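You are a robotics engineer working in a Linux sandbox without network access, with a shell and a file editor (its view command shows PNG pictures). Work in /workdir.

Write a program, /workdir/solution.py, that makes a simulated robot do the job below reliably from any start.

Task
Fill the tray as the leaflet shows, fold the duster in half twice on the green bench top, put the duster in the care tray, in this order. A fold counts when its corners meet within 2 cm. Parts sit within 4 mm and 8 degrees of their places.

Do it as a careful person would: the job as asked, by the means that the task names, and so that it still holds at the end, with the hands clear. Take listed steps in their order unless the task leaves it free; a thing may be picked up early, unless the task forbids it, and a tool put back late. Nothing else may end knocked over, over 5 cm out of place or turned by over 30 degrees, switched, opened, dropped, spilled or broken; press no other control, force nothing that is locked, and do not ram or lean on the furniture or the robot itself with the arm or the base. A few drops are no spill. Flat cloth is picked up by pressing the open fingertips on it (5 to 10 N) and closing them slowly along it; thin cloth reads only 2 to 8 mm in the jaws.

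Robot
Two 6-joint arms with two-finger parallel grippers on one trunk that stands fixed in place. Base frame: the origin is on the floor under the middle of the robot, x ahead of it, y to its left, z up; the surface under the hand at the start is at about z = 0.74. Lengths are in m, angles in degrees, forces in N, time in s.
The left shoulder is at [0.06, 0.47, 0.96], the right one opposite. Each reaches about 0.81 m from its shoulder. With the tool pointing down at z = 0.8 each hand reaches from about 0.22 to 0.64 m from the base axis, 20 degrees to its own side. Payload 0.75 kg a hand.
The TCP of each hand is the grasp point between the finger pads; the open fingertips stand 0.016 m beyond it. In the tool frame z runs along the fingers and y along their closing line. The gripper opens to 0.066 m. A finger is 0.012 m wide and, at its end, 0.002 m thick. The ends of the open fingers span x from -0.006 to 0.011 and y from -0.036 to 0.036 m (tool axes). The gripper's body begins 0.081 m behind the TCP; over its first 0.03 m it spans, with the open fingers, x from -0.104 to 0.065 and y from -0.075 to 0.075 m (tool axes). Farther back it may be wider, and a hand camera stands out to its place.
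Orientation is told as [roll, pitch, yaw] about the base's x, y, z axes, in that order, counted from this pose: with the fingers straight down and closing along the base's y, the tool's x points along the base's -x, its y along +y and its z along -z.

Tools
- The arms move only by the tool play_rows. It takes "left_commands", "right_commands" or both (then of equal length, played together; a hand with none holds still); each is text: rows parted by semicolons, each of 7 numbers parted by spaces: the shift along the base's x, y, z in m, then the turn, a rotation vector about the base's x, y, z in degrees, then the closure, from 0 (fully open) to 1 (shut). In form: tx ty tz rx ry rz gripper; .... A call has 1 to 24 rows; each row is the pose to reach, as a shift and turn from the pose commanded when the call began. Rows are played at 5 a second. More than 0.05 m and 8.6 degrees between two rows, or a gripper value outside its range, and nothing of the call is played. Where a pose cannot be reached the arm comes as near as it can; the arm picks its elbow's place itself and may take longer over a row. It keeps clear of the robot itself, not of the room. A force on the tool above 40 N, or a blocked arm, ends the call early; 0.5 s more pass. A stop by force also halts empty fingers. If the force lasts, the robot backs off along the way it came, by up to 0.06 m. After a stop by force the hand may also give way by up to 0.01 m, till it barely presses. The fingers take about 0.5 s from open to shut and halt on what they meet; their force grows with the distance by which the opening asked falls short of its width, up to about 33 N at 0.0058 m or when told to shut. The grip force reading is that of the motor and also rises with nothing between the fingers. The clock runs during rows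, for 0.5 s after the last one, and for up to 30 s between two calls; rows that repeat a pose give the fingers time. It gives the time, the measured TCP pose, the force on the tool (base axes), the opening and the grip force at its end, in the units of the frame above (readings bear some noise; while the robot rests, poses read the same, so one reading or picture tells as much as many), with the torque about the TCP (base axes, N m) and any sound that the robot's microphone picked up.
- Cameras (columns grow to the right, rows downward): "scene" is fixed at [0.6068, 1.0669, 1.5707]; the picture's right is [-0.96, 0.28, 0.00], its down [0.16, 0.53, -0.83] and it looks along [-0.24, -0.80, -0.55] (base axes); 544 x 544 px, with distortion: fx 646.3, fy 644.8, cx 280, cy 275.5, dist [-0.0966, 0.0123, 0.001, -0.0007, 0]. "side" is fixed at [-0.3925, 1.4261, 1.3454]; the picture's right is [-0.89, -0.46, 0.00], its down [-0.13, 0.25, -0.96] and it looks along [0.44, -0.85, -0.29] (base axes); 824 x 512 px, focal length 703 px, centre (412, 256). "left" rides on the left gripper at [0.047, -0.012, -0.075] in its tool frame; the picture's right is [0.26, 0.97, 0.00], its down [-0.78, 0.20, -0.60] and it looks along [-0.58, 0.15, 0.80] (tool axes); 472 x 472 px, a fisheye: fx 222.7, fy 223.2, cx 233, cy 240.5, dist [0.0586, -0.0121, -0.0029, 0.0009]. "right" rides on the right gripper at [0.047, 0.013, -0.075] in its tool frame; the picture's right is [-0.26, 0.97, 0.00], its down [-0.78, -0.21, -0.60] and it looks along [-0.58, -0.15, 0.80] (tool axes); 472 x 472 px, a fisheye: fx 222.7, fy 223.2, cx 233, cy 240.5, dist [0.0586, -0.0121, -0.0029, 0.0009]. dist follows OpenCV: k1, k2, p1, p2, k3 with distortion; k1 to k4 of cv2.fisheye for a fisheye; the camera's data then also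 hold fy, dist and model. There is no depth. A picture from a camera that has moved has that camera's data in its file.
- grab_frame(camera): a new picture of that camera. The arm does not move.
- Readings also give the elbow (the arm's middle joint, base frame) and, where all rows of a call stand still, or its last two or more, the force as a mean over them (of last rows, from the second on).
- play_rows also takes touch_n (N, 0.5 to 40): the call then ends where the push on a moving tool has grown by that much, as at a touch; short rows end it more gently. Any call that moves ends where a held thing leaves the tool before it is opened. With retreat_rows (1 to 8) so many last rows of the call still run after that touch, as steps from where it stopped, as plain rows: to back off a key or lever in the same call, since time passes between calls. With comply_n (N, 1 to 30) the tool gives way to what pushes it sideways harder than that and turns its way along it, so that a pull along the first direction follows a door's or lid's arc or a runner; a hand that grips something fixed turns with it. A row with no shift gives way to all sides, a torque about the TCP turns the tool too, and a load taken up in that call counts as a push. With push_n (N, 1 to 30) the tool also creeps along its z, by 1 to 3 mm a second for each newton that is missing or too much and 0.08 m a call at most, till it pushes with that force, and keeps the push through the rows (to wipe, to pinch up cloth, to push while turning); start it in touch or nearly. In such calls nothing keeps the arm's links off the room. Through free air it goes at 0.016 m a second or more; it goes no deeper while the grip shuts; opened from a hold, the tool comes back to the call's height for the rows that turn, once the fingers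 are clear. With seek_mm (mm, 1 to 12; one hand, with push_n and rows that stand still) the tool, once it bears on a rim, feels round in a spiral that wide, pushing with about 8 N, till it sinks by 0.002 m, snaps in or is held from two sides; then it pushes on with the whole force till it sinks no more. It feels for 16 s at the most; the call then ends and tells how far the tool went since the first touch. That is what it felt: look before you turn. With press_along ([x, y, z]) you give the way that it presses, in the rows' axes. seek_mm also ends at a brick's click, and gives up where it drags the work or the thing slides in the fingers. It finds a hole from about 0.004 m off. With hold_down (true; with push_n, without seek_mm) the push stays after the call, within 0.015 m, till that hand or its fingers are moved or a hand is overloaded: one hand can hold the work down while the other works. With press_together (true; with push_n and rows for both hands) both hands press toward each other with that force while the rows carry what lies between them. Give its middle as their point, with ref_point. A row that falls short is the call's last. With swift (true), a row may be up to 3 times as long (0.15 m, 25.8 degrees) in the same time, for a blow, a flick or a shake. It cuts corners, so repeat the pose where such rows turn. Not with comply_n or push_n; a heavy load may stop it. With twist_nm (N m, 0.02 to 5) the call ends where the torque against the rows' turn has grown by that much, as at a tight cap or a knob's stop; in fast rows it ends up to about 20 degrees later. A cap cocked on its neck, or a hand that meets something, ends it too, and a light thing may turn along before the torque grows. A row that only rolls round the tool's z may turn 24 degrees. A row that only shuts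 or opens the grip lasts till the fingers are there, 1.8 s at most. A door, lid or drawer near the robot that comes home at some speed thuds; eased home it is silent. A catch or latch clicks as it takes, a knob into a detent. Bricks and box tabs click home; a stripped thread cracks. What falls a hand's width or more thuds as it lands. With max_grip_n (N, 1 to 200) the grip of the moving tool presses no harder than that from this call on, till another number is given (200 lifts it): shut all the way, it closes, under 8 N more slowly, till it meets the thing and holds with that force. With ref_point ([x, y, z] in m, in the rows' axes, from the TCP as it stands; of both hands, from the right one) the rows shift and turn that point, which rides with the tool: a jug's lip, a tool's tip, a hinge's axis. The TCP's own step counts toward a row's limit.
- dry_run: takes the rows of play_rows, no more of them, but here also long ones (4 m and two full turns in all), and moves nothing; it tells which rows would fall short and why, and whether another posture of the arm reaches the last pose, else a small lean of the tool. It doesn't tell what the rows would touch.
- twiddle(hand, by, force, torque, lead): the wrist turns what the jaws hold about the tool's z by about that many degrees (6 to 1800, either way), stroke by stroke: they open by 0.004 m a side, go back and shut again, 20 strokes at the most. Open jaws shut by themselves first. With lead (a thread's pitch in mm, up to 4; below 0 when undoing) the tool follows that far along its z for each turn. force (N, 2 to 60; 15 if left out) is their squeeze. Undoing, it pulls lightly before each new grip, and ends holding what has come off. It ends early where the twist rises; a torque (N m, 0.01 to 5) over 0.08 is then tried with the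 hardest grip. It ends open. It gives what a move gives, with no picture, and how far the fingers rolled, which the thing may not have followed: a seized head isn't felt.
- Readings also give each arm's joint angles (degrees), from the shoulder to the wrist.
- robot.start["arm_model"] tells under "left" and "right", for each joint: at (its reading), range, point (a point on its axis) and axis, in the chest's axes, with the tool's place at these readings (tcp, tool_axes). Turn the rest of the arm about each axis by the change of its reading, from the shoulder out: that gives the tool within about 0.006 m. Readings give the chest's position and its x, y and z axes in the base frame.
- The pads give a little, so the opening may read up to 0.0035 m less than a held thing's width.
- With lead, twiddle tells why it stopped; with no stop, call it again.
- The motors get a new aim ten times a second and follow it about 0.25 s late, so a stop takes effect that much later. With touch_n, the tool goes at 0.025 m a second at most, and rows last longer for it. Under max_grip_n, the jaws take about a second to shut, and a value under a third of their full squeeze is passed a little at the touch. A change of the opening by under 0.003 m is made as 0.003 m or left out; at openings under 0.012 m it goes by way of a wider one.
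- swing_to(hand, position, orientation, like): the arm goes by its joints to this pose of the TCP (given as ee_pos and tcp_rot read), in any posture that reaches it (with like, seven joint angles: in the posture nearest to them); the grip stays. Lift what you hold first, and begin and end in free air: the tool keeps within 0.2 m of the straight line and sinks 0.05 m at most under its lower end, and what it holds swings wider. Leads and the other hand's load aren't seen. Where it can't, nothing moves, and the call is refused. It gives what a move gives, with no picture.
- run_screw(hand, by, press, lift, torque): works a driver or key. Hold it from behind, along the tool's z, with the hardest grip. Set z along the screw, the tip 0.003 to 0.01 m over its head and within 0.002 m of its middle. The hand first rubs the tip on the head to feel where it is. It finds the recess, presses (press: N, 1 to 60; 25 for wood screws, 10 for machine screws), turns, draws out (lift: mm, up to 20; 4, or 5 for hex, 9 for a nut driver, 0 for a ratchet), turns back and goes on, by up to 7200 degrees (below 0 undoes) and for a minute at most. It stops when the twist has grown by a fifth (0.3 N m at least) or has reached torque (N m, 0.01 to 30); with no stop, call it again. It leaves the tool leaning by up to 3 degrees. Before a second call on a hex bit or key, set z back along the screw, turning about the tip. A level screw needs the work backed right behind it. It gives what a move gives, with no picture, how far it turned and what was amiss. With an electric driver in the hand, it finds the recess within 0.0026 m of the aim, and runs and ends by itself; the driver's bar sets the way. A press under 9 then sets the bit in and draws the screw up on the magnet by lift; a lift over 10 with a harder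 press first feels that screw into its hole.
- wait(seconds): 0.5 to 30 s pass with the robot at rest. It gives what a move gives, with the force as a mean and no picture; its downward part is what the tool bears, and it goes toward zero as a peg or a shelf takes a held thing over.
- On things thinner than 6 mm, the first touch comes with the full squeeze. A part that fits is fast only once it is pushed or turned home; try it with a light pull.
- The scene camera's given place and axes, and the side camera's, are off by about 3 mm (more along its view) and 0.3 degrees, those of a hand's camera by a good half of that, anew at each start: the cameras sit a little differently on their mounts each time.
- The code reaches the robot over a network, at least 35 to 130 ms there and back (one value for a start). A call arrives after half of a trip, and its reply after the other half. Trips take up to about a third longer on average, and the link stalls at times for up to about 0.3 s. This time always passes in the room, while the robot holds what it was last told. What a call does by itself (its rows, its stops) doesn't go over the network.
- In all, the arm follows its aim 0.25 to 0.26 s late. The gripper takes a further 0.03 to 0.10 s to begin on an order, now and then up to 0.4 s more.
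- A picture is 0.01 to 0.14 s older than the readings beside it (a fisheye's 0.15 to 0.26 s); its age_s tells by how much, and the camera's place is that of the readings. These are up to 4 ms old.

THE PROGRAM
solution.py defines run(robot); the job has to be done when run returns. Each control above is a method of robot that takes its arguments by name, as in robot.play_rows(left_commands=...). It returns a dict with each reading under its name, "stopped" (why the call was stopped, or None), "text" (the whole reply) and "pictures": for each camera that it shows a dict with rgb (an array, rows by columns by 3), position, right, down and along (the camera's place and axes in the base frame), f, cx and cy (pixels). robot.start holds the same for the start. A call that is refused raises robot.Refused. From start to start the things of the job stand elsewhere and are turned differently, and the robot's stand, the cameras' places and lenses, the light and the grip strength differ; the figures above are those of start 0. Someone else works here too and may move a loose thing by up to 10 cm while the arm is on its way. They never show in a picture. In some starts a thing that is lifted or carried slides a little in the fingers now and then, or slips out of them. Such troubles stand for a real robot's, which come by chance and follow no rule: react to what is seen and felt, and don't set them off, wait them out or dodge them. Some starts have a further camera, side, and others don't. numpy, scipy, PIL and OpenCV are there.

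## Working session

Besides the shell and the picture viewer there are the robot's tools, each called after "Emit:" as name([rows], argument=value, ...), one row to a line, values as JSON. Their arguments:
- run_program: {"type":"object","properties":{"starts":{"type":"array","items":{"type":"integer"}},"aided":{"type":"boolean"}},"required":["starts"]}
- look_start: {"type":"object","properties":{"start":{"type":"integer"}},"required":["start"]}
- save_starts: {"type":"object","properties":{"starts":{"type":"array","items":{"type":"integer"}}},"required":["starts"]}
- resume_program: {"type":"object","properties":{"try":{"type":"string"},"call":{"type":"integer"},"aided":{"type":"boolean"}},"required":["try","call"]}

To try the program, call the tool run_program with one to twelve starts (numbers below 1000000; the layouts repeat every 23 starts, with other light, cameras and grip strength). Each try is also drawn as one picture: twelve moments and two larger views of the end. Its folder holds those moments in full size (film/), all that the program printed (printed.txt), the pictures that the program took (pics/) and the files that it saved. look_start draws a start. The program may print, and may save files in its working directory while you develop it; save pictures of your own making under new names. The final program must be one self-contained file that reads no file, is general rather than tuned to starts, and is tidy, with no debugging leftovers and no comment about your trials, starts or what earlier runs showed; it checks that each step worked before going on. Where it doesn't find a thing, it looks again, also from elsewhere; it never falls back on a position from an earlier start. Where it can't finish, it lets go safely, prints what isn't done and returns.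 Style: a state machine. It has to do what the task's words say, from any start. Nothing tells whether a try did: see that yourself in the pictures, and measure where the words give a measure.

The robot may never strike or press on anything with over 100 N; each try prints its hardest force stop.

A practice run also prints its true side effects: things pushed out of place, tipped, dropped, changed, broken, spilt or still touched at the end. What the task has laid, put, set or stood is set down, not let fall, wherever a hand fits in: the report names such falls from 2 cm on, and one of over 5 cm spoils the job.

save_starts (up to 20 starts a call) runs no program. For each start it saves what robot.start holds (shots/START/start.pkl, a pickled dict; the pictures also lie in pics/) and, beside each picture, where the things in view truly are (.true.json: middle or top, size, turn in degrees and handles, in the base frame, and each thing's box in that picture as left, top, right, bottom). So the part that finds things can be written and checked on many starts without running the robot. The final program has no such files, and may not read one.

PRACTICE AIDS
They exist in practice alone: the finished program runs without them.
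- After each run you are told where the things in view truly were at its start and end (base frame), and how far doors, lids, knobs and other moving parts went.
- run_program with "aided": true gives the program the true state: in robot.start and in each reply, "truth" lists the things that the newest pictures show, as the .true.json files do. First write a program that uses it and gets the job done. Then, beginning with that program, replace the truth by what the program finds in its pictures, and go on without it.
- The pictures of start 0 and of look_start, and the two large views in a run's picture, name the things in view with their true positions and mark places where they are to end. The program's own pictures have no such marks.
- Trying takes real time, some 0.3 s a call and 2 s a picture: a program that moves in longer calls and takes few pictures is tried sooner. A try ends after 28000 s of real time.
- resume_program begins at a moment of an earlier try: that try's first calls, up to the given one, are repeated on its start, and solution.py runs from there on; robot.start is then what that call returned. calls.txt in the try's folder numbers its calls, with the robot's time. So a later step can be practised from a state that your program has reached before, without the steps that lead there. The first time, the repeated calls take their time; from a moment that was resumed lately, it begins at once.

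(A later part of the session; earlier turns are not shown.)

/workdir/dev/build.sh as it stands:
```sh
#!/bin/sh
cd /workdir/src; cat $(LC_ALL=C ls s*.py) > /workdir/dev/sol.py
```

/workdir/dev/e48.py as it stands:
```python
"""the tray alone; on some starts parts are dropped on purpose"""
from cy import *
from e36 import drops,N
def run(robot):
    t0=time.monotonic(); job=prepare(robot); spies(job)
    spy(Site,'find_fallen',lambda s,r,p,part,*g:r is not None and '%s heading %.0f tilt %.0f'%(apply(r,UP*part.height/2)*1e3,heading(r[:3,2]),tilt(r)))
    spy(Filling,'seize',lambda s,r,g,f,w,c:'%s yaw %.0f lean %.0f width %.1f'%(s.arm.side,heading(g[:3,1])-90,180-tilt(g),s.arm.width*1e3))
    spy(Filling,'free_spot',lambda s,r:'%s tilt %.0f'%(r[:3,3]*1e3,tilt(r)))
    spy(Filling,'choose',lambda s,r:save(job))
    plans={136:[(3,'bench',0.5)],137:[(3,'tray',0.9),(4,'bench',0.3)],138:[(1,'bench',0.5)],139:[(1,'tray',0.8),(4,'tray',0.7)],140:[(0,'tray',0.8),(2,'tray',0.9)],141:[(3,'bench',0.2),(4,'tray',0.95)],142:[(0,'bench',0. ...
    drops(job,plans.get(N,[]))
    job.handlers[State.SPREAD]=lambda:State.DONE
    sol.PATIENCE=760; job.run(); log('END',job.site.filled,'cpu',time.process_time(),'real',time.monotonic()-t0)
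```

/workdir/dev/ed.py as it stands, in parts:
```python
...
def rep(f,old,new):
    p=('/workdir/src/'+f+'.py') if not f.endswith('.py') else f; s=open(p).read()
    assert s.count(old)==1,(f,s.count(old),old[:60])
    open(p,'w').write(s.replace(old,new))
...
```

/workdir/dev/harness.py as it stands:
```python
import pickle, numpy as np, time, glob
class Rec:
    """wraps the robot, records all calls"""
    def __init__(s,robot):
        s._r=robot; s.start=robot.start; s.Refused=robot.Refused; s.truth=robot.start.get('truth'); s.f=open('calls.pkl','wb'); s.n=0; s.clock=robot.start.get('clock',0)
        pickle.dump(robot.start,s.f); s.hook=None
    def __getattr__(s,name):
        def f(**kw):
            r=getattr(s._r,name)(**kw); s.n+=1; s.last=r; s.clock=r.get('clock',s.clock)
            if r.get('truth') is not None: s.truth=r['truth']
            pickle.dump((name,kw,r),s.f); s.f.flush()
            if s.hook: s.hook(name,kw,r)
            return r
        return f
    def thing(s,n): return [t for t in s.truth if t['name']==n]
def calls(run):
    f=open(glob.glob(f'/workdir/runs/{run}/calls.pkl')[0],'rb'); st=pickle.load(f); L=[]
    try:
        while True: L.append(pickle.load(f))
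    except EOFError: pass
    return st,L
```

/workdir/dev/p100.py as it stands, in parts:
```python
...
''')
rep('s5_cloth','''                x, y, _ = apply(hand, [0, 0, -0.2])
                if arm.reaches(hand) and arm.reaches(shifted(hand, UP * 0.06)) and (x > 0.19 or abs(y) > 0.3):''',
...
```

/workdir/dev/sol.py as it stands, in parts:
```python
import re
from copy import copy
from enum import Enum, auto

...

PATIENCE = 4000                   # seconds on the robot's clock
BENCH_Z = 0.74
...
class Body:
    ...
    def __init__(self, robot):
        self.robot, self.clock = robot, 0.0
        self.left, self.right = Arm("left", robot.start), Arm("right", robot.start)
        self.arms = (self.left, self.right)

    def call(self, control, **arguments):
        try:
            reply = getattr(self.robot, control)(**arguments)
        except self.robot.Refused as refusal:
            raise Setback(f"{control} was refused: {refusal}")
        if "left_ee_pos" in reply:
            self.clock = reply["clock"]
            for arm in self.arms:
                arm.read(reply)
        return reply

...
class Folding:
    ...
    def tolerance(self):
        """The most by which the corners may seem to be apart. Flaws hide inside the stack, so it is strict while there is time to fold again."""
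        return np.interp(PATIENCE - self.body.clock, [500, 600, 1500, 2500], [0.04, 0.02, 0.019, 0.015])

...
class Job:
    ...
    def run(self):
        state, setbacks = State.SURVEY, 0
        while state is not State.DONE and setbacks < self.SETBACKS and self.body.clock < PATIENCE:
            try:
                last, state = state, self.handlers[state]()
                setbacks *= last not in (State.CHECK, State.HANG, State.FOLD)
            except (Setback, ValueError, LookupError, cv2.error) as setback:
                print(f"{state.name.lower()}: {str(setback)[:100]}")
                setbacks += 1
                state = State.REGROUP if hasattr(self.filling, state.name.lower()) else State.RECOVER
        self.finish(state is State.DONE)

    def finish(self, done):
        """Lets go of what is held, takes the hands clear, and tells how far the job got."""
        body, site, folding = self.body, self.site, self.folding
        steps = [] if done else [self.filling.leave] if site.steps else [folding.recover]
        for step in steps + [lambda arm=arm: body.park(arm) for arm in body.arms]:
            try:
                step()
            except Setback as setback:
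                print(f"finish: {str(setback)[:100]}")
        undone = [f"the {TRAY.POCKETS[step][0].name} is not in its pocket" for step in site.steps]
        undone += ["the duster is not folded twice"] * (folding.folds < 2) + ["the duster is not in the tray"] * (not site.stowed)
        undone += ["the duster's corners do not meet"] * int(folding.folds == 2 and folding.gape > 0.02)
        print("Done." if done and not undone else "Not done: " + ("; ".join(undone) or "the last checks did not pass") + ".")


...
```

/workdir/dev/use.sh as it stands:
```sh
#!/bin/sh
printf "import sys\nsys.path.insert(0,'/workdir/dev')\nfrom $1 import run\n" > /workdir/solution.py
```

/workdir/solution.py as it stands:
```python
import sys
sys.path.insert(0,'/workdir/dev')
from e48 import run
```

```bash
cd /workdir; cat src/s4_parts.py
```

```text
# ---------------------------------------------------------------- the states

class State(Enum):
    SURVEY = auto()
    CHOOSE = auto()
    SEARCH = auto()
    RETRIEVE = auto()
    PICK = auto()
    RELAY = auto()
    INSERT = auto()
    CHECK = auto()
    INSPECT = auto()
    REGROUP = auto()
    SPREAD = auto()
    DRAG = auto()
    HANG = auto()
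    SMOOTH = auto()
    SLIDE = auto()
    FOLD = auto()
    PEEL = auto()
    REVIEW = auto()
    STOW = auto()
    CONFIRM = auto()
    UNPACK = auto()
    RECOVER = auto()
    DONE = auto()


class Filling:
    """Puts the parts into their pockets. Only the right hand reaches the tray, so the left one hands parts on by the bench."""

    # Where each hand looks from: x, y, height, yaw and lean.
    VIEWS = {"left": [(0.33, 0.42, 0.21, -15, 0), (0.52, 0.44, 0.21, 25, 10), (0.50, 0.24, 0.23, -45, 10),
                      (0.32, 0.25, 0.18, 15, -5), (0.33, 0.08, 0.21, -60, 0), (0.44, 0.03, 0.23, -20, 20)],
             "right": [(0.42, 0.0, 0.23, 25, 15), (0.33, -0.14, 0.19, 55, 0), (0.45, -0.27, 0.25, 0, 0), (0.38, -0.5, 0.25, -25, 0)]}

    def __init__(self, body, site):
        self.body, self.site = body, site
        self.arm, self.mark, self.grasp = body.left, None, None
        self.fallen = None        # the frame of a part that is to be retrieved
        self.direct = False       # whether the planned grasp suits the pocket
        self.spurned = []         # spots (x, y, radius) where the held part could not be put down
        self.searches = self.tries = 0
        self.refuted = False      # whether a close look has shown that the next part does not stand in its pocket

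    @property
    def part(self):
        return TRAY.POCKETS[self.site.steps[0]][0]

    @property
    def missing(self):
        """Whether fewer parts of the next kind are known to stand on the bench than the leaflet asks for."""
        return sum(mark.shape is self.part for mark in self.site.parts) < self.site.wanted.count(self.part)

    def tour(self, arm, shift=(0, 0), turned=0):
        self.body.park(self.body.other(arm))
        for x, y, height, yaw, lean in self.VIEWS[arm.side]:
            self.body.move({arm: [raised(arm.pose, 0.145), (tool(at(np.add((x, y), shift), height), yaw + turned, lean), FULL_OPEN)]}, rest=1)
            yield

    def survey(self):
        """Finds the things, and with them how the hands truly stand."""
        body, site = self.body, self.site
        for arm in body.arms:
            for _ in self.tour(arm):
                if not arm.camera_shift.any():
                    shift = body.picture(arm).camera_shift()
                    arm.camera_shift = arm.camera_shift if shift is None else shift
                site.look(arm, hunt=arm is body.right and not site.tray and arm.pos[1] < -0.2)
        if not site.tray:
            raise Setback("the tray was not found")
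        for x, height, yaw in ((0.08, 0.15, 30), (-0.03, 0.2, -20)):
            body.travel(body.right, tool(apply(site.tray.frame, [x, 0, height]), yaw, 5))
            site.look(body.right, hunt=True)
        return State.CHOOSE

    def opening(self, part):
        return min(FULL_OPEN, 2 * part.radius + 0.026)

    @staticmethod
    def room(hand, opening, obstacles):
        """How far the open gripper keeps from the obstacles, up to an ample distance."""
        near = obstacles[np.linalg.norm(obstacles[:, :2] - hand[:2, 3], axis=1) < 0.2]
        points = apply(hand, Fingers(opening).bulk())[:, None]
        aside = np.linalg.norm(points[..., :2] - near[:, :2], axis=2) - near[:, 2]
        return np.maximum(aside, points[..., 2] - BENCH_Z - near[:, 3]).min(initial=0.025)

    def grasps(self, arm, pos, leans, obstacles):
        """The grasps of the part that stands at pos, as far as in reach, best first: the room round the fingers, and the pose."""
        rated = []
        for rank, lean in enumerate(leans):
            for side in range(-75, 76, 15):
                yaw = arm.azimuth(pos) + side
                hand = tool(pos + UP * self.part.grip + 0.003 * along(yaw), yaw, lean)
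                if arm.reaches(hand) and arm.reaches(shifted(hand, UP * 0.1)):
                    room = self.room(hand, self.opening(self.part), obstacles)
                    rated.append((room - 0.00006 * abs(side) - 0.003 * rank, room, hand))
        return [r[1:] for r in sorted(rated, key=lambda r: -r[0])]

    def pocket_lean(self):
        """The least lean with which the right hand reaches the pocket."""
        seat = self.site.tray.frame @ TRAY.seat(self.site.steps[0])
        hand = lambda lean: seat @ tool(UP * (self.part.grip + 0.05), 0, lean)
        return next((lean for lean in range(0, 35, 5) if self.body.right.reaches(hand(lean))), 35)

    def choose(self):
        """Picks the next part of the leaflet, a hand and a grasp."""
        body, site = self.body, self.site
        if not site.steps:
            return State.CONFIRM if site.stowed else State.INSPECT
        if self.missing:
            return State.SEARCH
        self.mark = mark = max((m for m in site.parts if m.shape is self.part), key=lambda m: (min(m.quality, 0.5), -m.pos[1]))
        leans = (15, 25, 35, 45, 0, 55)
        options = [(min(room, 0.012) + bonus, arm, hand, bonus > 0)
                   for arm, choice, bonus in ((body.right, [self.pocket_lean()], 0.005), (body.left, leans, 0), (body.right, leans, -0.002))
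                   for room, hand in self.grasps(arm, mark.pos, choice, site.obstacles(mark))]
        for _, self.arm, self.grasp, self.direct in sorted(options, key=lambda o: -o[0])[:25]:
            body.park(body.other(self.arm))
            if body.can_reach(self.arm, self.grasp):
                return State.PICK
        raise Setback(f"the {self.part.name} is out of reach")

    def views(self, sign):
        """Pictures of the bench and the tray, first by the hand that worked last."""
        body, site = self.body, self.site
        yield site.look(self.arm)[0]
        for arm in (self.arm, body.other(self.arm)):
            if arm is body.right:
                body.park(body.left)
                yield site.view_tray(0.04, 20 * sign)
                yield site.view_tray(-0.06, -20 * sign)
            for _ in self.tour(arm, (0.02 * sign, 0.04 * sign), 20 * sign):
                yield site.look(arm)[0]

    def search(self):
        """Looks for a missing part, each time from other places; it may have fallen over or into the tray."""
        self.searches += 1
        seat = self.site.tray.frame @ TRAY.seat(self.site.steps[0])
        for picture in self.views((-1) ** self.searches):
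            if not self.missing:
                return State.CHOOSE
            self.fallen = self.site.find_fallen(picture, self.part)
            if self.fallen is not None:
                seated = dist(self.fallen[:2, 3], seat[:2, 3]) < 0.006 and tilt(self.fallen) < 45
                return State.CHECK if seated and not self.refuted else State.RETRIEVE
        raise Setback(f"the {self.part.name} was not found")

    def fallen_grasps(self, frame):
        """The grasps of a fallen part, best first: hand, pose, the width between the jaws, and whether it can be stood up from there.

        To stand it up, the fingers slant toward its foot; otherwise it is first taken to a better place."""
        part, obstacles, options = self.part, self.site.obstacles(seated=True), []
        top, breadth = heading(frame[:3, 2]), 2 * part.radius
        holds = [(top + spin, lean, breadth, part.grip - 0.008) for spin in (0, 180) for lean in (0, 15, 30)]
        holds += [(top + spin, lean, part.height, part.height / 2) for spin in (90, -90) for lean in (0, 15) if part.height < FULL_OPEN - 0.01]
        holds += [(top, -35, breadth, part.grip - 0.006)] * bool(self.site.from_tray(frame[None, :2, 3])[0] > 0)
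        for arm in self.body.arms:
            if tilt(frame) < 45:
                options += [(room, arm, hand, breadth, True) for room, hand in self.grasps(arm, frame[:3, 3], (15, 25, 35, 45), obstacles)[:3]]
                continue
            for yaw, lean, width, height in holds:
                hand = tool(apply(frame, UP * height) + 0.003 * along(yaw), yaw, lean)
                hand = hand @ pose(-UP * max(0.0, TIP + (0.002 - part.radius) / np.cos(np.radians(lean))))
                if abs(wrap(yaw - arm.azimuth(hand[:3, 3]))) < (150 if lean < 0 else 100) and arm.reaches(hand) and arm.reaches(shifted(hand, UP * 0.08)):
                    room = self.room(hand, min(FULL_OPEN, width + 0.022), obstacles)
                    merit = 0.02 * (lean < 0 and room > 0.006) - 0.004 * (width != breadth) - 0.00005 * abs(lean)
                    options.append((min(room, 0.012) + merit, arm, hand, width, lean < 0))
        return [option[1:] for option in sorted(options, key=lambda option: -option[0])]

    def retrieve(self):
        """Picks up a fallen part."""
        body, site, part = self.body, self.site, self.part
        for _ in range(4):
            planned = self.fallen
            for self.arm, grasp, width, stands in self.fallen_grasps(planned):
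                body.park(body.other(self.arm))
                above = tool(grasp[:3, 3] + UP * 0.15, self.arm.azimuth(grasp[:3, 3]), 10)
                body.travel(self.arm, above)
                if body.can_reach(self.arm, grasp):
                    break
            else:
                raise Setback(f"the {part.name} is out of reach")
            body.travel(self.arm, raised(grasp, 0.1), level=0.1)
            self.fallen = site.find_fallen(site.look(self.arm)[0], part, planned)
            if self.fallen is None:
                raise Setback(f"the {part.name} is not where it seemed to be")
            miss = offset(planned, self.fallen)
            if dist(miss[:3], 0) < 0.012 and dist(miss[3:], 0) < 15:
                grasp = self.fallen @ inverse(planned) @ grasp
                body.go({self.arm: [(shifted(grasp, UP * 0.06), min(FULL_OPEN, width + 0.022))]}, step=0.02)
                self.seize(grasp, self.fallen, width, 0.02 + part.radius + (part.height - part.grip) * (tilt(planned) < 45))
                site.load.lying, self.direct = not stands, False
                self.carry([shifted(site.load.pose, UP * 0.05)], step=0.015)
                return State.RELAY
        raise Setback(f"the {part.name} does not keep still")

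    def still_there(self, planned):
        """Looks whether the chosen part stands where the grasp was planned."""
        seen = [m for m in self.site.look(self.arm)[1] if m.shape is self.part and dist(m.pos, planned) < 0.012]
        if seen:
            self.mark = seen[0]
        return bool(seen)

    def pick(self):
        body, site, arm, part = self.body, self.site, self.arm, self.part
        planned, back = self.mark.pos, along(heading(self.grasp[:3, 1]) + 90)
        body.travel(arm, shifted(self.grasp, UP * (part.height - part.grip + 0.08) + 0.01 * back))
        seen = self.still_there(planned)
        if seen or self.mark in site.parts:
            above = shifted(self.grasp, self.mark.pos - planned + UP * (part.height - part.grip + TIP + 0.012))
            body.go({arm: [(above, self.opening(part))]}, step=0.02, rest=1)
            seen = self.still_there(planned)
        if not seen:
            site.parts = [m for m in site.parts if m is not self.mark]
            body.go({arm: [raised(arm.pose, 0.17)]}, rest=1)
            site.look(arm)
            return State.CHOOSE
        grasp = shifted(self.grasp, self.mark.pos - planned)
        site.parts.remove(self.mark)
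        self.seize(grasp, pose(self.mark.pos), 2 * part.radius, part.height - part.grip + TIP + 0.005)
        self.carry([shifted(site.load.pose, UP * 0.035)], step=0.015)
        site.look(arm)
        return State.INSERT if self.direct else State.RELAY

    def seize(self, grasp, frame, width, clearance):
        """Comes down gently on the part in this frame, from so far above the grasp, and shuts the fingers on it."""
        body, arm, part = self.body, self.arm, self.part
        body.come_down(arm, shifted(grasp, UP * clearance), within=0.002, tries=3)
        if not body.move({arm: [shifted(grasp, UP * 0.008)]}, step=0.005, touch_n=6):
            body.move({arm: [shifted(grasp, UP * 0.001)]}, step=0.004, touch_n=6)
        if tilt(frame) > 45 and arm.pos[2] > grasp[2, 3] + 0.001:
            body.move({arm: [shifted(grasp, -UP * 0.002)]}, step=0.003, touch_n=6)
        if dist(arm.pos, grasp[:3, 3]) > 0.007:
            raise Setback(f"the fingers met something at the {part.name}")
        body.grip({arm: 0}, rest=3)
        if tilt(frame) < 45:
            frame = pose(frame[:3, 3], turn(UP * (heading(grasp[:3, 1]) - 90)))
        frame = inverse(arm.pose) @ frame
        frame[1, 3] *= width == part.height
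        self.site.load, self.refuted = Load(arm, part, frame, width), False
        if abs(arm.width - width + 0.001) > 0.005:
            raise Setback(f"the fingers missed the {part.name}")

    def carry(self, frames, **options):
        """Takes the held part through these poses."""
        load = self.site.load
        self.body.go({load.arm: [load.hand_for(frame) for frame in frames]}, rest=1, **options)
        if not load.gripped:
            raise Setback(f"the {load.part.name} slipped out of the fingers")

    def carry_over(self, frames):
        """Carries the part to these poses in turn, just clear of all that stands in the way."""
        load = self.site.load
        obstacles = self.site.obstacles(seated=self.site.from_tray(load.pose[None, :2, 3])[0] < 0.03)
        frames = [load.pose if tilt(load.pose) > 45 else pose(load.pose[:3, 3], turn(UP * heading(load.pose[:3, 0])))] + frames
        aside = np.min([from_line(obstacles[:, :2], a[:2, 3], b[:2, 3]) for a, b in zip(frames, frames[1:])], axis=0) - obstacles[:, 2]
        reach = load.part.radius + 0.025 + 0.6 * np.maximum(obstacles[:, 3] - 0.03, 0)
        level = obstacles[aside < reach, 3].max(initial=0.005) + 0.03
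        self.carry([raised(frame, level) for frame in frames], step=0.03)

    def restings(self, spot):
        """The held part's poses on the bench at a spot, best first. One that cannot be stood up yet lies across the arm's way."""
        load = self.site.load
        outward = load.arm.azimuth(spot)
        if load.lying:
            frames = [pose(spot + UP * load.part.radius, turn(UP * (outward + side)) @ LYING) @ pose(-UP * load.part.height / 2) for side in (90, -90)]
            return [max(frames, key=lambda frame: frame[:3, 2] @ load.pose[:3, 2] - 3 * load.hand_for(frame)[:3, 0] @ along(outward))]
        frames = [pose(spot, turn(UP * (outward + side))) for side in (0, 35, -35, 70, -70)]
        return frames if tilt(load.pose) < 45 else sorted(frames, key=lambda frame: dist(offset(load.pose, frame)[3:], 0))

    def free_spot(self):
        """A pose for the held part on the bare bench, where its hand can leave it and it can be taken on."""
        site, load, right = self.site, self.site.load, self.body.right
        arm, (x, y) = load.arm, site.CELLS.T
        spots, obstacles = site.CELLS[site.bare & (x > 0.275) & (x < 0.5) & (y > -0.35) & (y < 0.2)], site.obstacles(seated=True)
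        taken = np.vstack([obstacles[:, :3], np.c_[site.CELLS, 0 * x][~site.bare & (x < 0.6) & (np.abs(y + 0.07) < 0.36)], *self.spurned])
        room = (np.linalg.norm(spots[:, None] - taken[:, :2], axis=2) - taken[:, 2]).min(axis=1) - load.part.radius
        score = np.minimum(room, 0.06) - 0.05 * np.linalg.norm(spots - load.pose[:2, 3], axis=1)
        lean, awkward = self.pocket_lean(), []
        for spot in map(at, spots[[i for i in np.argsort(-score) if room[i] > 0.01]]):
            onward = tool(spot + UP * (load.part.grip + 0.1), right.azimuth(spot), lean)
            for frame in self.restings(spot) if load.lying or right.stretch(onward) < right.LONGEST - 0.012 else ():
                hand = load.hand_for(frame)
                if arm.reaches(load.hand_for(raised(frame, 0.11))) and arm.stretch(hand) > 0.25 and self.room(hand, load.opening, obstacles) > 0.003:
                    if not load.lying or any(option[3] for option in self.fallen_grasps(frame)[:1]):
                        if arm.spares_trunk(hand) and arm.glides_through([shifted(hand, UP * 0.06), hand]):
                            return frame
                        awkward.append(frame)
        if not awkward:
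            raise Setback("there is no free spot on the bench")
        return awkward[0]

    def relay(self):
        """Puts the held part down where it can be taken on."""
        site, load = self.site, self.site.load
        for _ in range(3):
            spot = self.free_spot()
            self.spurned = self.spurned[-3:] + [[*spot[:2, 3], 0.01]]
            self.carry_over([spot])
            site.look(load.arm)
            if from_line(site.obstacles()[:, :2], spot[:2, 3], spot[:2, 3]).min() > load.part.radius + 0.02:
                break
        self.set_down(spot)
        self.spurned = []
        site.look(load.arm)
        return State.CHOOSE

    def set_down(self, spot):
        body, site, load = self.body, self.site, self.site.load
        self.carry([shifted(spot, UP * 0.03), shifted(spot, UP * 0.012)], step=0.015)
        for _ in range(3):
            body.move({load.arm: [load.hand_for(shifted(spot, -UP * 0.008))]}, step=0.004, touch_n=4)
            if load.pose[2, 3] < spot[2, 3] + 0.004:
                break
        self.let_go(load.opening)

    def let_go(self, width):
        body, load = self.body, self.site.load
        body.grip({load.arm: width}, rest=2)
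        self.site.load = None
        rise = load.part.height - load.part.grip + TIP + 0.03
        body.shift({load.arm: [UP * h for h in np.linspace(0, rise, 7)[1:]]})
        body.go({load.arm: [(raised(load.arm.pose, 0.145), FULL_OPEN)]}, rest=1)

    def seat(self):
        """Looks for the tray, from higher up if need be, and gives the pose of the part in its pocket."""
        site = self.site
        site.look(self.body.right)
        if site.tray_seen is not None:
            return site.tray_seen @ TRAY.seat(site.steps[0])
        for back in (0.08, 0.16):
            self.carry([raised(site.load.pose, 0.12), pose(apply(site.tray.frame, [0.11 - back, 0, 0.18]))])
            site.look(self.body.right, hunt=True)
            if site.tray_seen is not None:
                return None
        raise Setback("the tray is not in sight")

    def insert(self):
        body, site, load = self.body, self.site, self.site.load
        arm = load.arm
        hover = shifted(site.tray.frame @ TRAY.seat(site.steps[0]), UP * 0.05)
        if dist(load.pose[:2, 3], hover[:2, 3]) > 0.02:
            self.carry_over([shifted(hover, -0.09 * site.tray.frame[:3, 0])])
        self.carry([hover], step=0.02)
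        for attempt in range(4):
            seat = self.seat()
            if seat is None or dist(seat[:2, 3], load.pose[:2, 3]) > 0.02:
                return State.INSERT
            if attempt and dist(apply(inverse(seat), load.pose[:3, 3])[:2], 0) < 0.0007 + 0.0002 * attempt:
                break
            body.come_down(arm, load.hand_for(seat @ pose(UP * (TRAY.DEPTH + 0.004))))
        site.tray_touched = True
        rest = lambda: apply(inverse(seat), load.pose[:3, 3])[2]
        body.shift({arm: [-seat[:3, 2] * depth for depth in np.arange(0.004, rest() + 0.009, 0.004)]}, touch_n=5)
        self.tries += 1
        if rest() > 0.0075 and load.gripped and self.tries % 3 == 0:
            body.grip({arm: 0}, rest=3, push_n=8, seek_mm=3)
        if rest() > 0.0075 or not load.gripped:
            body.shift({arm: [UP * 0.015, UP * 0.03, UP * 0.04]})
            raise Setback(f"the {load.part.name} did not go into its pocket")
        self.tries = 0
        self.let_go(min(FULL_OPEN, 2 * load.part.radius + 0.0105))
        return State.CHECK

    def is_seated(self, picture, step):
        seat = self.site.tray_seen @ TRAY.seat(step)
        fit = picture.fit(Sunk(TRAY.POCKETS[step][0]), seat, [0.002, 0.002, 0.004, 3, 3, 0.01], (5, 3, 2), picture.clear)
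        miss = inverse(seat) @ fit.frame
        return fit.good(0.5, 15) and dist(miss[:3, 3], 0) < 0.004 and tilt(miss) < 6

    def unseated(self, steps):
        """Looks into the pockets of these steps; gives those in which no part stands."""
        site, arm, left = self.site, self.body.right, list(steps)
        self.body.park(self.body.left)
        for step in steps:
            x, y = TRAY.POCKETS[step][1]
            for back, aside, yaw in ((0.035, 0, 0), (0.06, -0.03, 25), (0.02, 0.03, -25)):
                if step in left:
                    self.body.travel(arm, site.tray.frame @ tool([x - back, y + aside, 0.135], yaw, 10), level=0.13)
                    picture, _ = site.look(arm, hunt=True)
                    left = [other for other in left if site.tray_seen is None or not self.is_seated(picture, other)]
        return left

    def check(self):
        """Looks whether the part stands in its pocket."""
        step, self.arm = self.site.steps.pop(0), self.body.right
        self.refuted = bool(self.unseated([step]))
        if self.refuted:
            self.site.steps.insert(0, step)
            raise Setback(f"the {self.part.name} does not stand in its pocket")
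        return State.CHOOSE

    def inspect(self):
        """Looks whether all parts still stand in their pockets."""
        site, self.arm = self.site, self.body.right
        site.steps = self.unseated(site.filled)
        if site.steps:
            raise Setback(f"the {self.part.name} no longer stands in its pocket")
        return State.DONE if site.stowed else State.SPREAD

    def regroup(self):
        """After a setback: goes on with a part that is still held, or clears the hands and looks again."""
        body, site, load = self.body, self.site, self.site.load
        if load and load.gripped and abs(load.arm.width - load.width) < 0.006:
            body.move({load.arm: [load.hand_for(raised(load.pose, 0.055))]}, step=0.02)
            if load.arm.twisted:
                body.unwind(load.arm, 0)
            return State.INSERT if self.direct else State.RELAY
        site.load = None
        if load and load.gripped:
            body.grip({load.arm: FULL_OPEN}, rest=2)
        for arm in body.arms:
            body.unwind(arm)
        site.look(self.arm)
        return State.CHOOSE if site.tray else State.SURVEY

    def leave(self):
        """Puts down a part that is still held."""
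        load = self.site.load
        if load and load.gripped:
            spot = self.free_spot()
            self.carry_over([spot])
            self.set_down(spot)
```

```bash
cd /workdir; cat src/s4b_handling.py
```

```text
# ---------------------------------------------------------------- hands on cloth

FINGERTIPS = pose([0.0035, 0, TIP])   # the point between the fingers' ends, in the tool's frame
DOWN = [0, 0, -1]


def fingertips(arm):
    return (arm.pose @ FINGERTIPS)[:3, 3]


def over(spot, yaw, lean=0.0, toward=None):
    """The TCP pose that has the fingertips at this spot."""
    return tool(spot, yaw, lean, toward) @ inverse(FINGERTIPS)


def clash(one, other):
    """Whether the grippers' bodies would touch in these two poses."""
    low, high = np.array([-0.104, -0.075, -0.14]), np.array([0.065, 0.075, -0.081])
    box = np.stack(np.meshgrid(*np.linspace(low, high, 6).T), axis=-1).reshape(-1, 3)
    points = apply(inverse(one) @ other, box)
    return bool(((points > low - 0.01) & (points < high + 0.01)).all(axis=1).any())


class Handling:
    """The ways in which the fingers work on cloth that lies on the bench."""

    PUSH = 10
    PACE = 0.008                  # by how much the opening changes from row to row

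    def __init__(self, body):
        self.body, self.misses = body, 0

    def press(self, hands, opening, push=PUSH):
        """Sets the fingertips on the cloth, both hands at once so that neither drags it from under the other."""
        body = self.body
        body.go({arm: [raised(arm.pose, 0.08), (shifted(hand, UP * 0.06), opening), shifted(hand, UP * 0.03)]
                 for arm, hand in hands.items()}, rest=1)
        for arm, hand in hands.items():
            body.come_down(arm, shifted(hand, UP * 0.016), within=0.0012, tries=4)
        body.shift({arm: [UP * (hand[2, 3] - arm.pos[2]) * share for share in (0.3, 0.6, 0.8, 1)] for arm, hand in hands.items()})
        self.level(hands, push)

    def level(self, arms, push):
        """Rolls each pressing hand till the torque shows that its two fingers share the load."""
        def roll(arm):
            return np.degrees(np.arcsin(arm.pose[2, 1]))

        axes = {arm: unit(np.cross(arm.pose[:3, 1], UP)) for arm in arms}
        steps = {arm: np.clip(-roll(arm), -8, 8) for arm in arms}
        for _ in range(8):
            self.body.shift({arm: [np.r_[0, 0, 0, axes[arm] * steps[arm]]] * 3 for arm in arms}, push_n=push, press_along=DOWN)
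            pressing = {arm: arm.force[2] > push - 3 for arm in arms}
            for arm in arms:
                uneven = -(arm.torque @ axes[arm]) / (max(arm.force[2], 3) * (arm.width / 2 + 0.003))
                side = np.sign(uneven) * (abs(uneven) > 0.4 and pressing[arm] and arm.width > 0.025)
                steps[arm] = -side * np.clip(side * roll(arm), 0.3, 8)
            if all(pressing.values()) and not any(steps.values()):
                break

    def stroke(self, arms, opening, push, drift=None, pace=PACE):
        """Takes the fingers slowly to an opening while they press; each hand may drift by some step meanwhile."""
        for _ in range(3):
            count = min(22, int(max(abs(opening - arm.width) for arm in arms) / pace) + 1)
            rows = {arm: [(shifted(arm.reading, share * (drift[arm] if drift else 0)), arm.width + share * (opening - arm.width))
                          for share in np.r_[np.arange(1, count + 1) / count, 1]] for arm in arms}
            if not self.body.play(rows, push_n=push, press_along=DOWN):
                break
            drift = None

    def bear(self, arms, push, rows):
        self.body.shift({arm: [np.zeros(3)] * rows for arm in arms}, push_n=push, press_along=DOWN)

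    def pinch(self, hands, opening, push=PUSH, pace=PACE, neat=False):
        """Gathers a ridge of cloth between the fingers and lifts it a little. A neat ridge is a single, thin one.

        The joints' friction can pass for a push, so each miss makes the next pinch firmer."""
        push = min(push + 3 * self.misses, 20)
        self.press(hands, opening, push)
        self.stroke(hands, 0, push, pace=pace)
        for _ in range(3 * neat):
            if all(arm.width < 0.004 for arm in hands):
                break
            self.stroke(hands, opening, push)
            self.stroke(hands, 0, push, pace=0.003)
        self.lift(hands, 0.03)
        self.misses = 0 if all(self.holds(arm) for arm in hands) else self.misses + 1
        if self.misses:
            raise Setback("the fingers missed the duster")

    def lift(self, arms, height):
        self.body.shift({arm: [UP * h for h in np.linspace(0, height, int(height / 0.02) + 2)[1:]] for arm in arms})

    @staticmethod
    def holds(arm):
        return 0.0005 < arm.width < 0.025

    def carry(self, paths, **options):
        self.body.go(paths, **{"step": 0.02, "rest": 1, **options})
        if not all(self.holds(arm) for arm in paths):
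            raise Setback("the duster slipped out of the fingers")

    def stretch(self, most, pull=7):
        """Draws the hands apart till the cloth between them is taut, or to the most it can be; gives the span then."""
        left, right = self.body.arms
        for _ in range(5):
            across = fingertips(left) - fingertips(right)
            slack = most - dist(across, 0)
            if slack < 0.003 or (right.force - left.force) @ unit(across) > 2 * pull + 1:
                break
            steps = np.outer(np.linspace(0, slack / 2 + 0.001, int(slack / 0.016) + 3)[1:], unit(across))
            self.body.shift({left: steps, right: -steps}, touch_n=pull)
        return dist(fingertips(left), fingertips(right))

    def release(self, arms, opening=0.04, away=np.zeros(3)):
        """Opens the fingers and takes them up; on the way they may tip the ridge over that they held."""
        self.body.grip({arm: opening for arm in arms}, rest=2)
        self.body.shift({arm: [UP * h + away * min(h, 0.03) for h in (0.008, 0.016, 0.028, 0.05, 0.08)] for arm in arms})

    def draw_apart(self, hands, length):
        """Draws the cloth longer between the shut fingertips of both hands."""
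        body, (one, other) = self.body, hands
        body.go({arm: [raised(arm.pose, 0.1), (shifted(hand, UP * 0.06), 0.004), shifted(hand, UP * 0.015)] for arm, hand in hands.items()}, rest=1)
        body.shift({arm: [(hand[:3, 3] - arm.pos) * share for share in (0.5, 1)] for arm, hand in hands.items()})
        self.bear(hands, 8, 5)
        across = fingertips(one) - fingertips(other)
        for _ in range(4):
            slack = length + dist(across, 0) - dist(fingertips(one), fingertips(other))
            if slack < 0.002:
                break
            steps = np.outer([0.3, 0.6, 1, 1], unit(across) * slack / 2)
            body.shift({one: steps, other: -steps}, push_n=8, press_along=DOWN)
        self.lift(hands, 0.06)

    def slide(self, arm, middle, target, turned):
        """Shifts and turns lying cloth under the open fingertips."""
        self.press({arm: over(middle, arm.azimuth(middle) - turned / 2, 24)}, FULL_OPEN)
        goal = nudged(arm.pose, np.r_[(target - fingertips(arm))[:2], 0, 0, 0, turned])
        for _ in range(6):
            miss = offset(arm.pose, goal) * [1, 1, 0, 0, 0, 1]
            if dist(miss[:2], 0) < 0.012 and abs(miss[5]) < 5:
                break
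            share = 1 / max(1, abs(miss[5]) / 45, dist(miss[:2], 0) / 0.12)
            self.body.move({arm: [nudged(arm.pose, miss * share * s) for s in (0.33, 0.67, 1)]}, step=0.012, swing=5, push_n=self.PUSH, press_along=DOWN)
            self.level([arm], self.PUSH)
        self.lift([arm], 0.06)
```

```bash
cd /workdir/dev; cat ed.py; cat > p101.py <<'EOF'
from ed import *
rep('s1_core','import re\nfrom copy','import re\nimport time\nfrom copy')
rep('s1_core',"PATIENCE = 4000                   # seconds on the robot's clock","PATIENCE = 10000                  # seconds of real time that the job may take")
rep('s2_body','self.robot, self.clock = robot, 0.0','self.robot, self.deadline = robot, time.monotonic() + PATIENCE')
rep('s2_body','''            self.clock = reply["clock"]\n''','')
rep('s2_body','''        self.arms = (self.left, self.right)

    def call(''','''        self.arms = (self.left, self.right)

    @property
    def time_left(self):
        return self.deadline - time.monotonic()

    def call(''')
rep('s5_cloth','np.interp(PATIENCE - self.body.clock, [500, 600, 1500, 2500], [0.04, 0.02, 0.019, 0.015])','np.interp(self.body.time_left, [1100, 2600, 3400, 8400, 11200], [0.04, 0.03, 0.02, 0.019, 0.015])')
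rep('s9_main','self.body.clock < PATIENCE','self.body.time_left > 0')
rep('s9_main','except (Setback, ValueError, LookupError, cv2.error) as setback:','except Exception as setback:')
rep('s9_main','            except Setback as setback:\n                print(f"finish','            except Exception as setback:\n                print(f"finish')
EOF
python p101.py; sh build.sh; grep -n "clock\|PATIENCE" sol.py; grep -n "clock" ev.py cx.py | head; df -h /workdir | tail -1; du -sh /workdir/runs; for d in /workdir/runs/097_start1{36,37,38,39,40,41,42}; do echo $d; grep -h "DROP\|END" $d/log.txt | cut -c1-140; done
```

```text
"""rep(file, old, new): exact, unique replacement in src"""
def rep(f,old,new):
    p=('/workdir/src/'+f+'.py') if not f.endswith('.py') else f; s=open(p).read()
    assert s.count(old)==1,(f,s.count(old),old[:60])
    open(p,'w').write(s.replace(old,new))
def between(f,a,b,new):
    p=('/workdir/src/'+f+'.py') if not f.endswith('.py') else f; s=open(p).read()
    assert s.count(a)==1,(f,s.count(a),a[:60]); i=s.index(a); j=s.index(b,i+1) if b else len(s)
    open(p,'w').write(s[:i]+new+s[j:])
10:PATIENCE = 10000                  # seconds of real time that the job may take
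816:        self.robot, self.deadline = robot, time.monotonic() + PATIENCE
1161:    """The duster's outline, put together from pictures. Its ring runs anticlockwise."""
1214:        """Four corners that span the outline, anticlockwise, and how far the outline strays from their sides."""
ev.py:8:def log(*a): print('%d %.0f'%(REC.n,REC.clock),*a,file=LOG,flush=True)
/dev/vda        252G   26G   56G  32% /
23G	/workdir/runs
/workdir/runs/097_start136
187 284 DROP (3, 'bench', 0.5)
251 382 END [0, 1, 2] cpu 26.601947101 real 458.70504513899505
/workdir/runs/097_start137
200 311 DROP (3, 'tray', 0.9)
264 409 DROP (4, 'bench', 0.3)
321 504 END [0, 1, 2, 3, 4] cpu 21.687872068 real 551.440824491001
/workdir/runs/097_start138
87 134 DROP (1, 'bench', 0.5)
356 545 END [0, 1, 2, 3, 4] cpu 32.742607152 real 637.2008336500003
/workdir/runs/097_start139
136 220 DROP (1, 'tray', 0.8)
365 628 DROP (4, 'tray', 0.7)
417 712 END [0, 1, 2, 3, 4] cpu 81.978798251 real 788.2458014059957
/workdir/runs/097_start140
62 92 DROP (0, 'tray', 0.8)
240 441 DROP (2, 'tray', 0.9)
307 582 END [0, 1] cpu 149.133228792 real 739.5433866899984
/workdir/runs/097_start141
190 286 DROP (3, 'bench', 0.2)
289 426 DROP (4, 'tray', 0.95)
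354 523 END [0, 1, 2, 3] cpu 31.89664937 real 631.165791499996
/workdir/runs/097_start142
40 58 DROP (0, 'bench', 0.5)
112 183 DROP (1, 'bench', 0.8)
195 311 DROP (2, 'bench', 0.5)
388 590 END [0, 1, 2, 3, 4] cpu 36.798211378 real 649.3657306050009
```

```bash
cd /workdir/dev; sed -e 's/t0=time.monotonic(); job=prepare(robot)/t0=time.monotonic(); sol.PATIENCE=560; job=prepare(robot)/' -e 's/    sol.PATIENCE=760; job.run()/    job.run()/' -e "s/140:\[(0,'tray',0.8),(2,'tray',0.9)\]/140:[(2,'tray',0.9)]/" -e "s/141:\[(3,'bench',0.2),(4,'tray',0.95)\]/141:[(3,'tray',0.95)]/" e48.py > e49.py; tail -5 e49.py; sh use.sh e49; python -c "import e49"
```

```text
    spy(Filling,'choose',lambda s,r:save(job))
    plans={136:[(3,'bench',0.5)],137:[(3,'tray',0.9),(4,'bench',0.3)],138:[(1,'bench',0.5)],139:[(1,'tray',0.8),(4,'tray',0.7)],140:[(2,'tray',0.9)],141:[(3,'tray',0.95)],142:[(0,'bench',0.5),(1,'bench',0.8),(2,'bench',0.5)]}
    drops(job,plans.get(N,[]))
    job.handlers[State.SPREAD]=lambda:State.DONE
    job.run(); log('END',job.site.filled,'cpu',time.process_time(),'real',time.monotonic()-t0)
Traceback (most recent call last):
  File "<string>", line 1, in <module>
    import e49
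  File "/workdir/dev/e49.py", line 3, in <module>
    from e36 import drops,N
  File "/workdir/dev/e36.py", line 3, in <module>
    N=int(os.path.basename(os.getcwd()).split('start')[1])
          ~~~~~~~~~~~~~~~~~~~~~~~~~~~~~~~~~~~~~~~~~~~~^^^
IndexError: list index out of range
```

Emit:
run_program(starts=[136,140,141,138,131,132,133,134], aided=true)

```text
start 136: the program ran to its end; ended at 496 s after 325 calls; force stops 0; side effects: none; picture: runs/098_start136/film.png
truly, at the start (base frame, m): wax tin middle [0.377, 0.329, 0.755], turned -18.0 degrees; oil bottle middle [0.306, 0.229, 0.782], turned 8.0 degrees; cork sanding block middle [0.41, 0.026, 0.757], turned 159.0 degrees; filler stick middle [0.411, 0.247, 0.766], turned 157.0 degrees; filler stick middle [0.379, 0.405, 0.766], turned 109.0 degrees; duster middle [0.576, 0.243, 0.757], its own corners [[0.524, 0.346, 0.741], [0.565, 0.245, 0.743], [0.688, 0.166, 0.741], [0.503, 0.217, 0.741]], 26% lying open; green bench top top [0.608, -0.05, 0.74], turned -90.0 degrees; care tray top [0.391, -0.375, 0.744], turned -90.0 degrees; care tray middle [0.428, -0.375, 0.755], turned -90.0 degrees
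truly, at the end (base frame, m): wax tin middle [0.538, -0.305, 0.759], turned 176.0 degrees; oil bottle middle [0.539, -0.366, 0.786], turned -77.0 degrees; cork sanding block middle [0.537, -0.422, 0.761], turned 124.0 degrees; filler stick middle [0.558, -0.47, 0.77], turned 33.0 degrees; filler stick middle [0.52, -0.471, 0.77], turned -4.0 degrees; duster middle [0.576, 0.243, 0.757], its own corners [[0.524, 0.346, 0.741], [0.565, 0.245, 0.743], [0.688, 0.166, 0.741], [0.503, 0.217, 0.741]], 26% lying open; green bench top top [0.608, -0.05, 0.74], turned -90.0 degrees; care tray top [0.392, -0.381, 0.744], turned -90.0 degrees; care tray middle [0.429, -0.381, 0.755], turned -90.0 degrees
relay: the filler stick slipped out of the fingers
Not done: the duster is not folded twice; the duster is not in the tray.

start 140: the program ran to its end; ended at 476 s after 302 calls; force stops 0; side effects: none; picture: runs/098_start140/film.png
truly, at the start (base frame, m): wax tin middle [0.373, 0.182, 0.755], turned -125.0 degrees; oil bottle middle [0.438, 0.375, 0.782], turned 150.0 degrees; cork sanding block middle [0.313, 0.087, 0.757], turned -139.0 degrees; filler stick middle [0.493, 0.36, 0.766], turned 43.0 degrees; filler stick middle [0.366, 0.28, 0.766], turned -172.0 degrees; duster middle [0.561, 0.245, 0.756], its own corners [[0.537, 0.364, 0.743], [0.53, 0.267, 0.744], [0.646, 0.152, 0.741], [0.54, 0.263, 0.787]], 20% lying open; green bench top top [0.608, -0.05, 0.74], turned -90.0 degrees; care tray top [0.391, -0.375, 0.744], turned -90.0 degrees; care tray middle [0.428, -0.375, 0.755], turned -90.0 degrees
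truly, at the end (base frame, m): wax tin middle [0.535, -0.303, 0.759], turned 135.0 degrees; oil bottle middle [0.534, -0.364, 0.786], turned 38.0 degrees; cork sanding block middle [0.533, -0.42, 0.761], turned -124.0 degrees; filler stick middle [0.514, -0.467, 0.77], turned -64.0 degrees; filler stick middle [0.553, -0.468, 0.77], turned 93.0 degrees; duster middle [0.561, 0.245, 0.756], its own corners [[0.537, 0.364, 0.743], [0.53, 0.267, 0.744], [0.646, 0.152, 0.741], [0.54, 0.263, 0.787]], 20% lying open; green bench top top [0.608, -0.05, 0.74], turned -90.0 degrees; care tray top [0.388, -0.377, 0.744], turned -90.0 degrees; care tray middle [0.425, -0.377, 0.755], turned -90.0 degrees
insert: the cork block slipped out of the fingers
Not done: the duster is not folded twice; the duster is not in the tray.

start 141: the program ran to its end; ended at 436 s after 264 calls; force stops 0; side effects: none; picture: runs/098_start141/film.png
truly, at the start (base frame, m): wax tin middle [0.296, 0.396, 0.755], turned 66.0 degrees; oil bottle middle [0.49, 0.39, 0.782], turned -102.0 degrees; cork sanding block middle [0.368, 0.135, 0.757], turned -20.0 degrees; filler stick middle [0.406, 0.189, 0.766], turned 169.0 degrees; filler stick middle [0.396, 0.076, 0.766], turned 174.0 degrees; duster middle [0.544, 0.205, 0.757], its own corners [[0.521, 0.317, 0.741], [0.547, 0.227, 0.74], [0.617, 0.09, 0.741], [0.493, 0.219, 0.773]], 20% lying open; green bench top top [0.608, -0.05, 0.74], turned -90.0 degrees; care tray top [0.391, -0.375, 0.744], turned -90.0 degrees
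truly, at the end (base frame, m): wax tin middle [0.535, -0.302, 0.759], turned -88.0 degrees; oil bottle middle [0.537, -0.362, 0.786], turned -175.0 degrees; cork sanding block middle [0.368, 0.135, 0.757], turned -20.0 degrees; filler stick middle [0.377, 0.206, 0.748], turned -119.0 degrees; filler stick middle [0.396, 0.076, 0.766], turned 174.0 degrees; duster middle [0.447, 0.202, 0.753], its own corners [[0.535, 0.312, 0.741], [0.505, 0.222, 0.741], [0.495, 0.053, 0.741], [0.281, 0.203, 0.751]], 45% lying open; green bench top top [0.608, -0.05, 0.74], turned -90.0 degrees; care tray top [0.39, -0.376, 0.744], turned -90.0 degrees; care tray middle [0.427, -0.376, 0.755], turned -90.0 degrees
relay: stopped in row 5 (left hand): the held thing left the tool; the commanded pose is now the measured o
relay: stopped in row 11 (left hand): the held thing left the tool; the commanded pose is now the measured 
Not done: the cork block is not in its pocket; the filler stick is not in its pocket; the filler stick is not in its pocket; the duster is not folded twice; the duster is not in the tray.

start 138: the program ran to its end; ended at 442 s after 296 calls; force stops 0; side effects: none; picture: runs/098_start138/film.png
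truly, at the start (base frame, m): wax tin middle [0.338, 0.373, 0.755], turned -179.0 degrees; oil bottle middle [0.436, 0.051, 0.782], turned -117.0 degrees; cork sanding block middle [0.385, 0.289, 0.757], turned -34.0 degrees; filler stick middle [0.326, 0.159, 0.766], turned 64.0 degrees; filler stick middle [0.399, 0.103, 0.766], turned 143.0 degrees; duster middle [0.587, 0.19, 0.762], its own corners [[0.561, 0.305, 0.745], [0.565, 0.2, 0.741], [0.689, 0.135, 0.741], [0.544, 0.22, 0.779]], 20% lying open; green bench top top [0.608, -0.05, 0.74], turned -90.0 degrees; care tray top [0.391, -0.375, 0.744], turned -90.0 degrees
truly, at the end (base frame, m): wax tin middle [0.536, -0.3, 0.759], turned 34.0 degrees; oil bottle middle [0.536, -0.362, 0.786], turned 165.0 degrees; cork sanding block middle [0.535, -0.419, 0.761], turned -82.0 degrees; filler stick middle [0.516, -0.466, 0.77], turned -12.0 degrees; filler stick middle [0.555, -0.467, 0.77], turned 73.0 degrees; duster middle [0.587, 0.19, 0.762], its own corners [[0.561, 0.305, 0.745], [0.565, 0.2, 0.741], [0.689, 0.135, 0.741], [0.544, 0.22, 0.779]], 20% lying open; green bench top top [0.608, -0.05, 0.74], turned -90.0 degrees; care tray top [0.389, -0.375, 0.744], turned -90.0 degrees; care tray middle [0.426, -0.376, 0.755], turned -90.0 degrees
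relay: the oil bottle slipped out of the fingers
insert: the filler stick did not go into its pocket
Not done: the duster is not folded twice; the duster is not in the tray.

start 131: the program ran to its end; ended at 435 s after 279 calls; force stops 0; side effects: none; picture: runs/098_start131/film.png
truly, at the start (base frame, m): wax tin middle [0.475, 0.374, 0.755], turned 98.0 degrees; oil bottle middle [0.3, 0.422, 0.782], turned 46.0 degrees; cork sanding block middle [0.464, 0.051, 0.757], turned 84.0 degrees; filler stick middle [0.329, 0.297, 0.766], turned -160.0 degrees; filler stick middle [0.374, 0.333, 0.766], turned -61.0 degrees; duster middle [0.634, 0.284, 0.757], its own corners [[0.609, 0.411, 0.741], [0.626, 0.295, 0.741], [0.717, 0.174, 0.741], [0.575, 0.279, 0.741]], 22% lying open; green bench top top [0.658, 0.0, 0.74], turned -90.0 degrees; care tray top [0.441, -0.325, 0.744], turned -90.0 degrees; care tray middle [0.478, -0.325, 0.755], turned -90.0 degrees
truly, at the end (base frame, m): wax tin middle [0.587, -0.249, 0.759], turned -49.0 degrees; oil bottle middle [0.587, -0.309, 0.786], turned -52.0 degrees; cork sanding block middle [0.588, -0.366, 0.761], turned 64.0 degrees; filler stick middle [0.606, -0.413, 0.77], turned 129.0 degrees; filler stick middle [0.568, -0.414, 0.77], turned -130.0 degrees; duster middle [0.634, 0.284, 0.757], its own corners [[0.609, 0.411, 0.741], [0.626, 0.295, 0.741], [0.717, 0.174, 0.741], [0.575, 0.279, 0.741]], 22% lying open; green bench top top [0.658, 0.0, 0.74], turned -90.0 degrees; care tray top [0.441, -0.323, 0.744], turned -90.0 degrees; care tray middle [0.478, -0.323, 0.755], turned -90.0 degrees
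relay: stopped in row 9 (left hand): the held thing left the tool; the commanded pose is now the measured o
Not done: the duster is not folded twice; the duster is not in the tray.

start 132: the program ran to its end; ended at 434 s after 284 calls; force stops 0; side effects: none; picture: runs/098_start132/film.png
truly, at the start (base frame, m): wax tin middle [0.3, 0.263, 0.755], turned 52.0 degrees; oil bottle middle [0.4, 0.188, 0.782], turned 27.0 degrees; cork sanding block middle [0.419, 0.267, 0.757], turned 144.0 degrees; filler stick middle [0.294, 0.341, 0.766], turned 10.0 degrees; filler stick middle [0.335, 0.133, 0.766], turned 85.0 degrees; duster middle [0.565, 0.243, 0.756], its own corners [[0.507, 0.359, 0.745], [0.53, 0.246, 0.743], [0.667, 0.183, 0.741], [0.595, 0.274, 0.741]], 26% lying open; green bench top top [0.608, -0.05, 0.74], turned -90.0 degrees; care tray top [0.391, -0.375, 0.744], turned -90.0 degrees
truly, at the end (base frame, m): wax tin middle [0.538, -0.304, 0.759], turned -45.0 degrees; oil bottle middle [0.54, -0.364, 0.786], turned -10.0 degrees; cork sanding block middle [0.538, -0.42, 0.761], turned 79.0 degrees; filler stick middle [0.519, -0.468, 0.77], turned -82.0 degrees; filler stick middle [0.559, -0.468, 0.77], turned 10.0 degrees; duster middle [0.565, 0.243, 0.756], its own corners [[0.507, 0.359, 0.745], [0.53, 0.246, 0.743], [0.667, 0.183, 0.741], [0.595, 0.274, 0.741]], 26% lying open; green bench top top [0.608, -0.05, 0.74], turned -90.0 degrees; care tray top [0.393, -0.378, 0.744], turned -90.0 degrees; care tray middle [0.43, -0.378, 0.755], turned -90.0 degrees
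insert: the filler stick did not go into its pocket
Not done: the duster is not folded twice; the duster is not in the tray.

start 133: the program ran to its end; ended at 402 s after 259 calls; force stops 0; side effects: none; picture: runs/098_start133/film.png
truly, at the start (base frame, m): wax tin middle [0.368, 0.408, 0.755], turned -96.0 degrees; oil bottle middle [0.346, 0.13, 0.782], turned -23.0 degrees; cork sanding block middle [0.338, 0.247, 0.757], turned 40.0 degrees; filler stick middle [0.299, 0.314, 0.766], turned 37.0 degrees; filler stick middle [0.279, 0.468, 0.766], turned 74.0 degrees; duster middle [0.536, 0.296, 0.758], its own corners [[0.494, 0.418, 0.744], [0.522, 0.317, 0.741], [0.634, 0.192, 0.741], [0.489, 0.293, 0.784]], 20% lying open; green bench top top [0.608, 0.05, 0.74], turned -90.0 degrees; care tray top [0.391, -0.275, 0.744], turned -90.0 degrees; care tray middle [0.428, -0.275, 0.755], turned -90.0 degrees
truly, at the end (base frame, m): wax tin middle [0.538, -0.2, 0.759], turned 107.0 degrees; oil bottle middle [0.537, -0.26, 0.786], turned -104.0 degrees; cork sanding block middle [0.538, -0.316, 0.761], turned 17.0 degrees; filler stick middle [0.557, -0.365, 0.77], turned -34.0 degrees; filler stick middle [0.519, -0.364, 0.77], turned -54.0 degrees; duster middle [0.536, 0.296, 0.758], its own corners [[0.494, 0.418, 0.744], [0.522, 0.317, 0.741], [0.634, 0.192, 0.741], [0.489, 0.293, 0.784]], 20% lying open; green bench top top [0.608, 0.05, 0.74], turned -90.0 degrees; care tray top [0.391, -0.275, 0.744], turned -90.0 degrees; care tray middle [0.428, -0.275, 0.755], turned -90.0 degrees
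Not done: the duster is not folded twice; the duster is not in the tray.

start 134: the program ran to its end; ended at 426 s after 274 calls; force stops 0; side effects: none; picture: runs/098_start134/film.png
truly, at the start (base frame, m): wax tin middle [0.377, 0.281, 0.755], turned 140.0 degrees; oil bottle middle [0.313, 0.176, 0.782], turned -106.0 degrees; cork sanding block middle [0.297, 0.377, 0.757], turned -158.0 degrees; filler stick middle [0.29, 0.126, 0.766], turned 88.0 degrees; filler stick middle [0.381, 0.103, 0.766], turned -50.0 degrees; duster middle [0.551, 0.261, 0.76], its own corners [[0.532, 0.376, 0.741], [0.542, 0.276, 0.74], [0.655, 0.18, 0.741], [0.523, 0.307, 0.782]], 19% lying open; green bench top top [0.608, -0.05, 0.74], turned -90.0 degrees; care tray top [0.391, -0.375, 0.744], turned -90.0 degrees; care tray middle [0.428, -0.375, 0.755], turned -90.0 degrees
truly, at the end (base frame, m): wax tin middle [0.534, -0.302, 0.759], turned 17.0 degrees; oil bottle middle [0.535, -0.361, 0.786], turned -156.0 degrees; cork sanding block middle [0.535, -0.418, 0.761], turned 158.0 degrees; filler stick middle [0.514, -0.466, 0.77], turned 15.0 degrees; filler stick middle [0.552, -0.466, 0.77], turned -123.0 degrees; duster middle [0.551, 0.261, 0.76], its own corners [[0.532, 0.376, 0.741], [0.542, 0.276, 0.74], [0.655, 0.18, 0.741], [0.523, 0.307, 0.782]], 19% lying open; green bench top top [0.608, -0.05, 0.74], turned -90.0 degrees; care tray top [0.388, -0.374, 0.744], turned -90.0 degrees; care tray middle [0.425, -0.375, 0.755], turned -90.0 degrees
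Not done: the duster is not folded twice; the duster is not in the tray.
```

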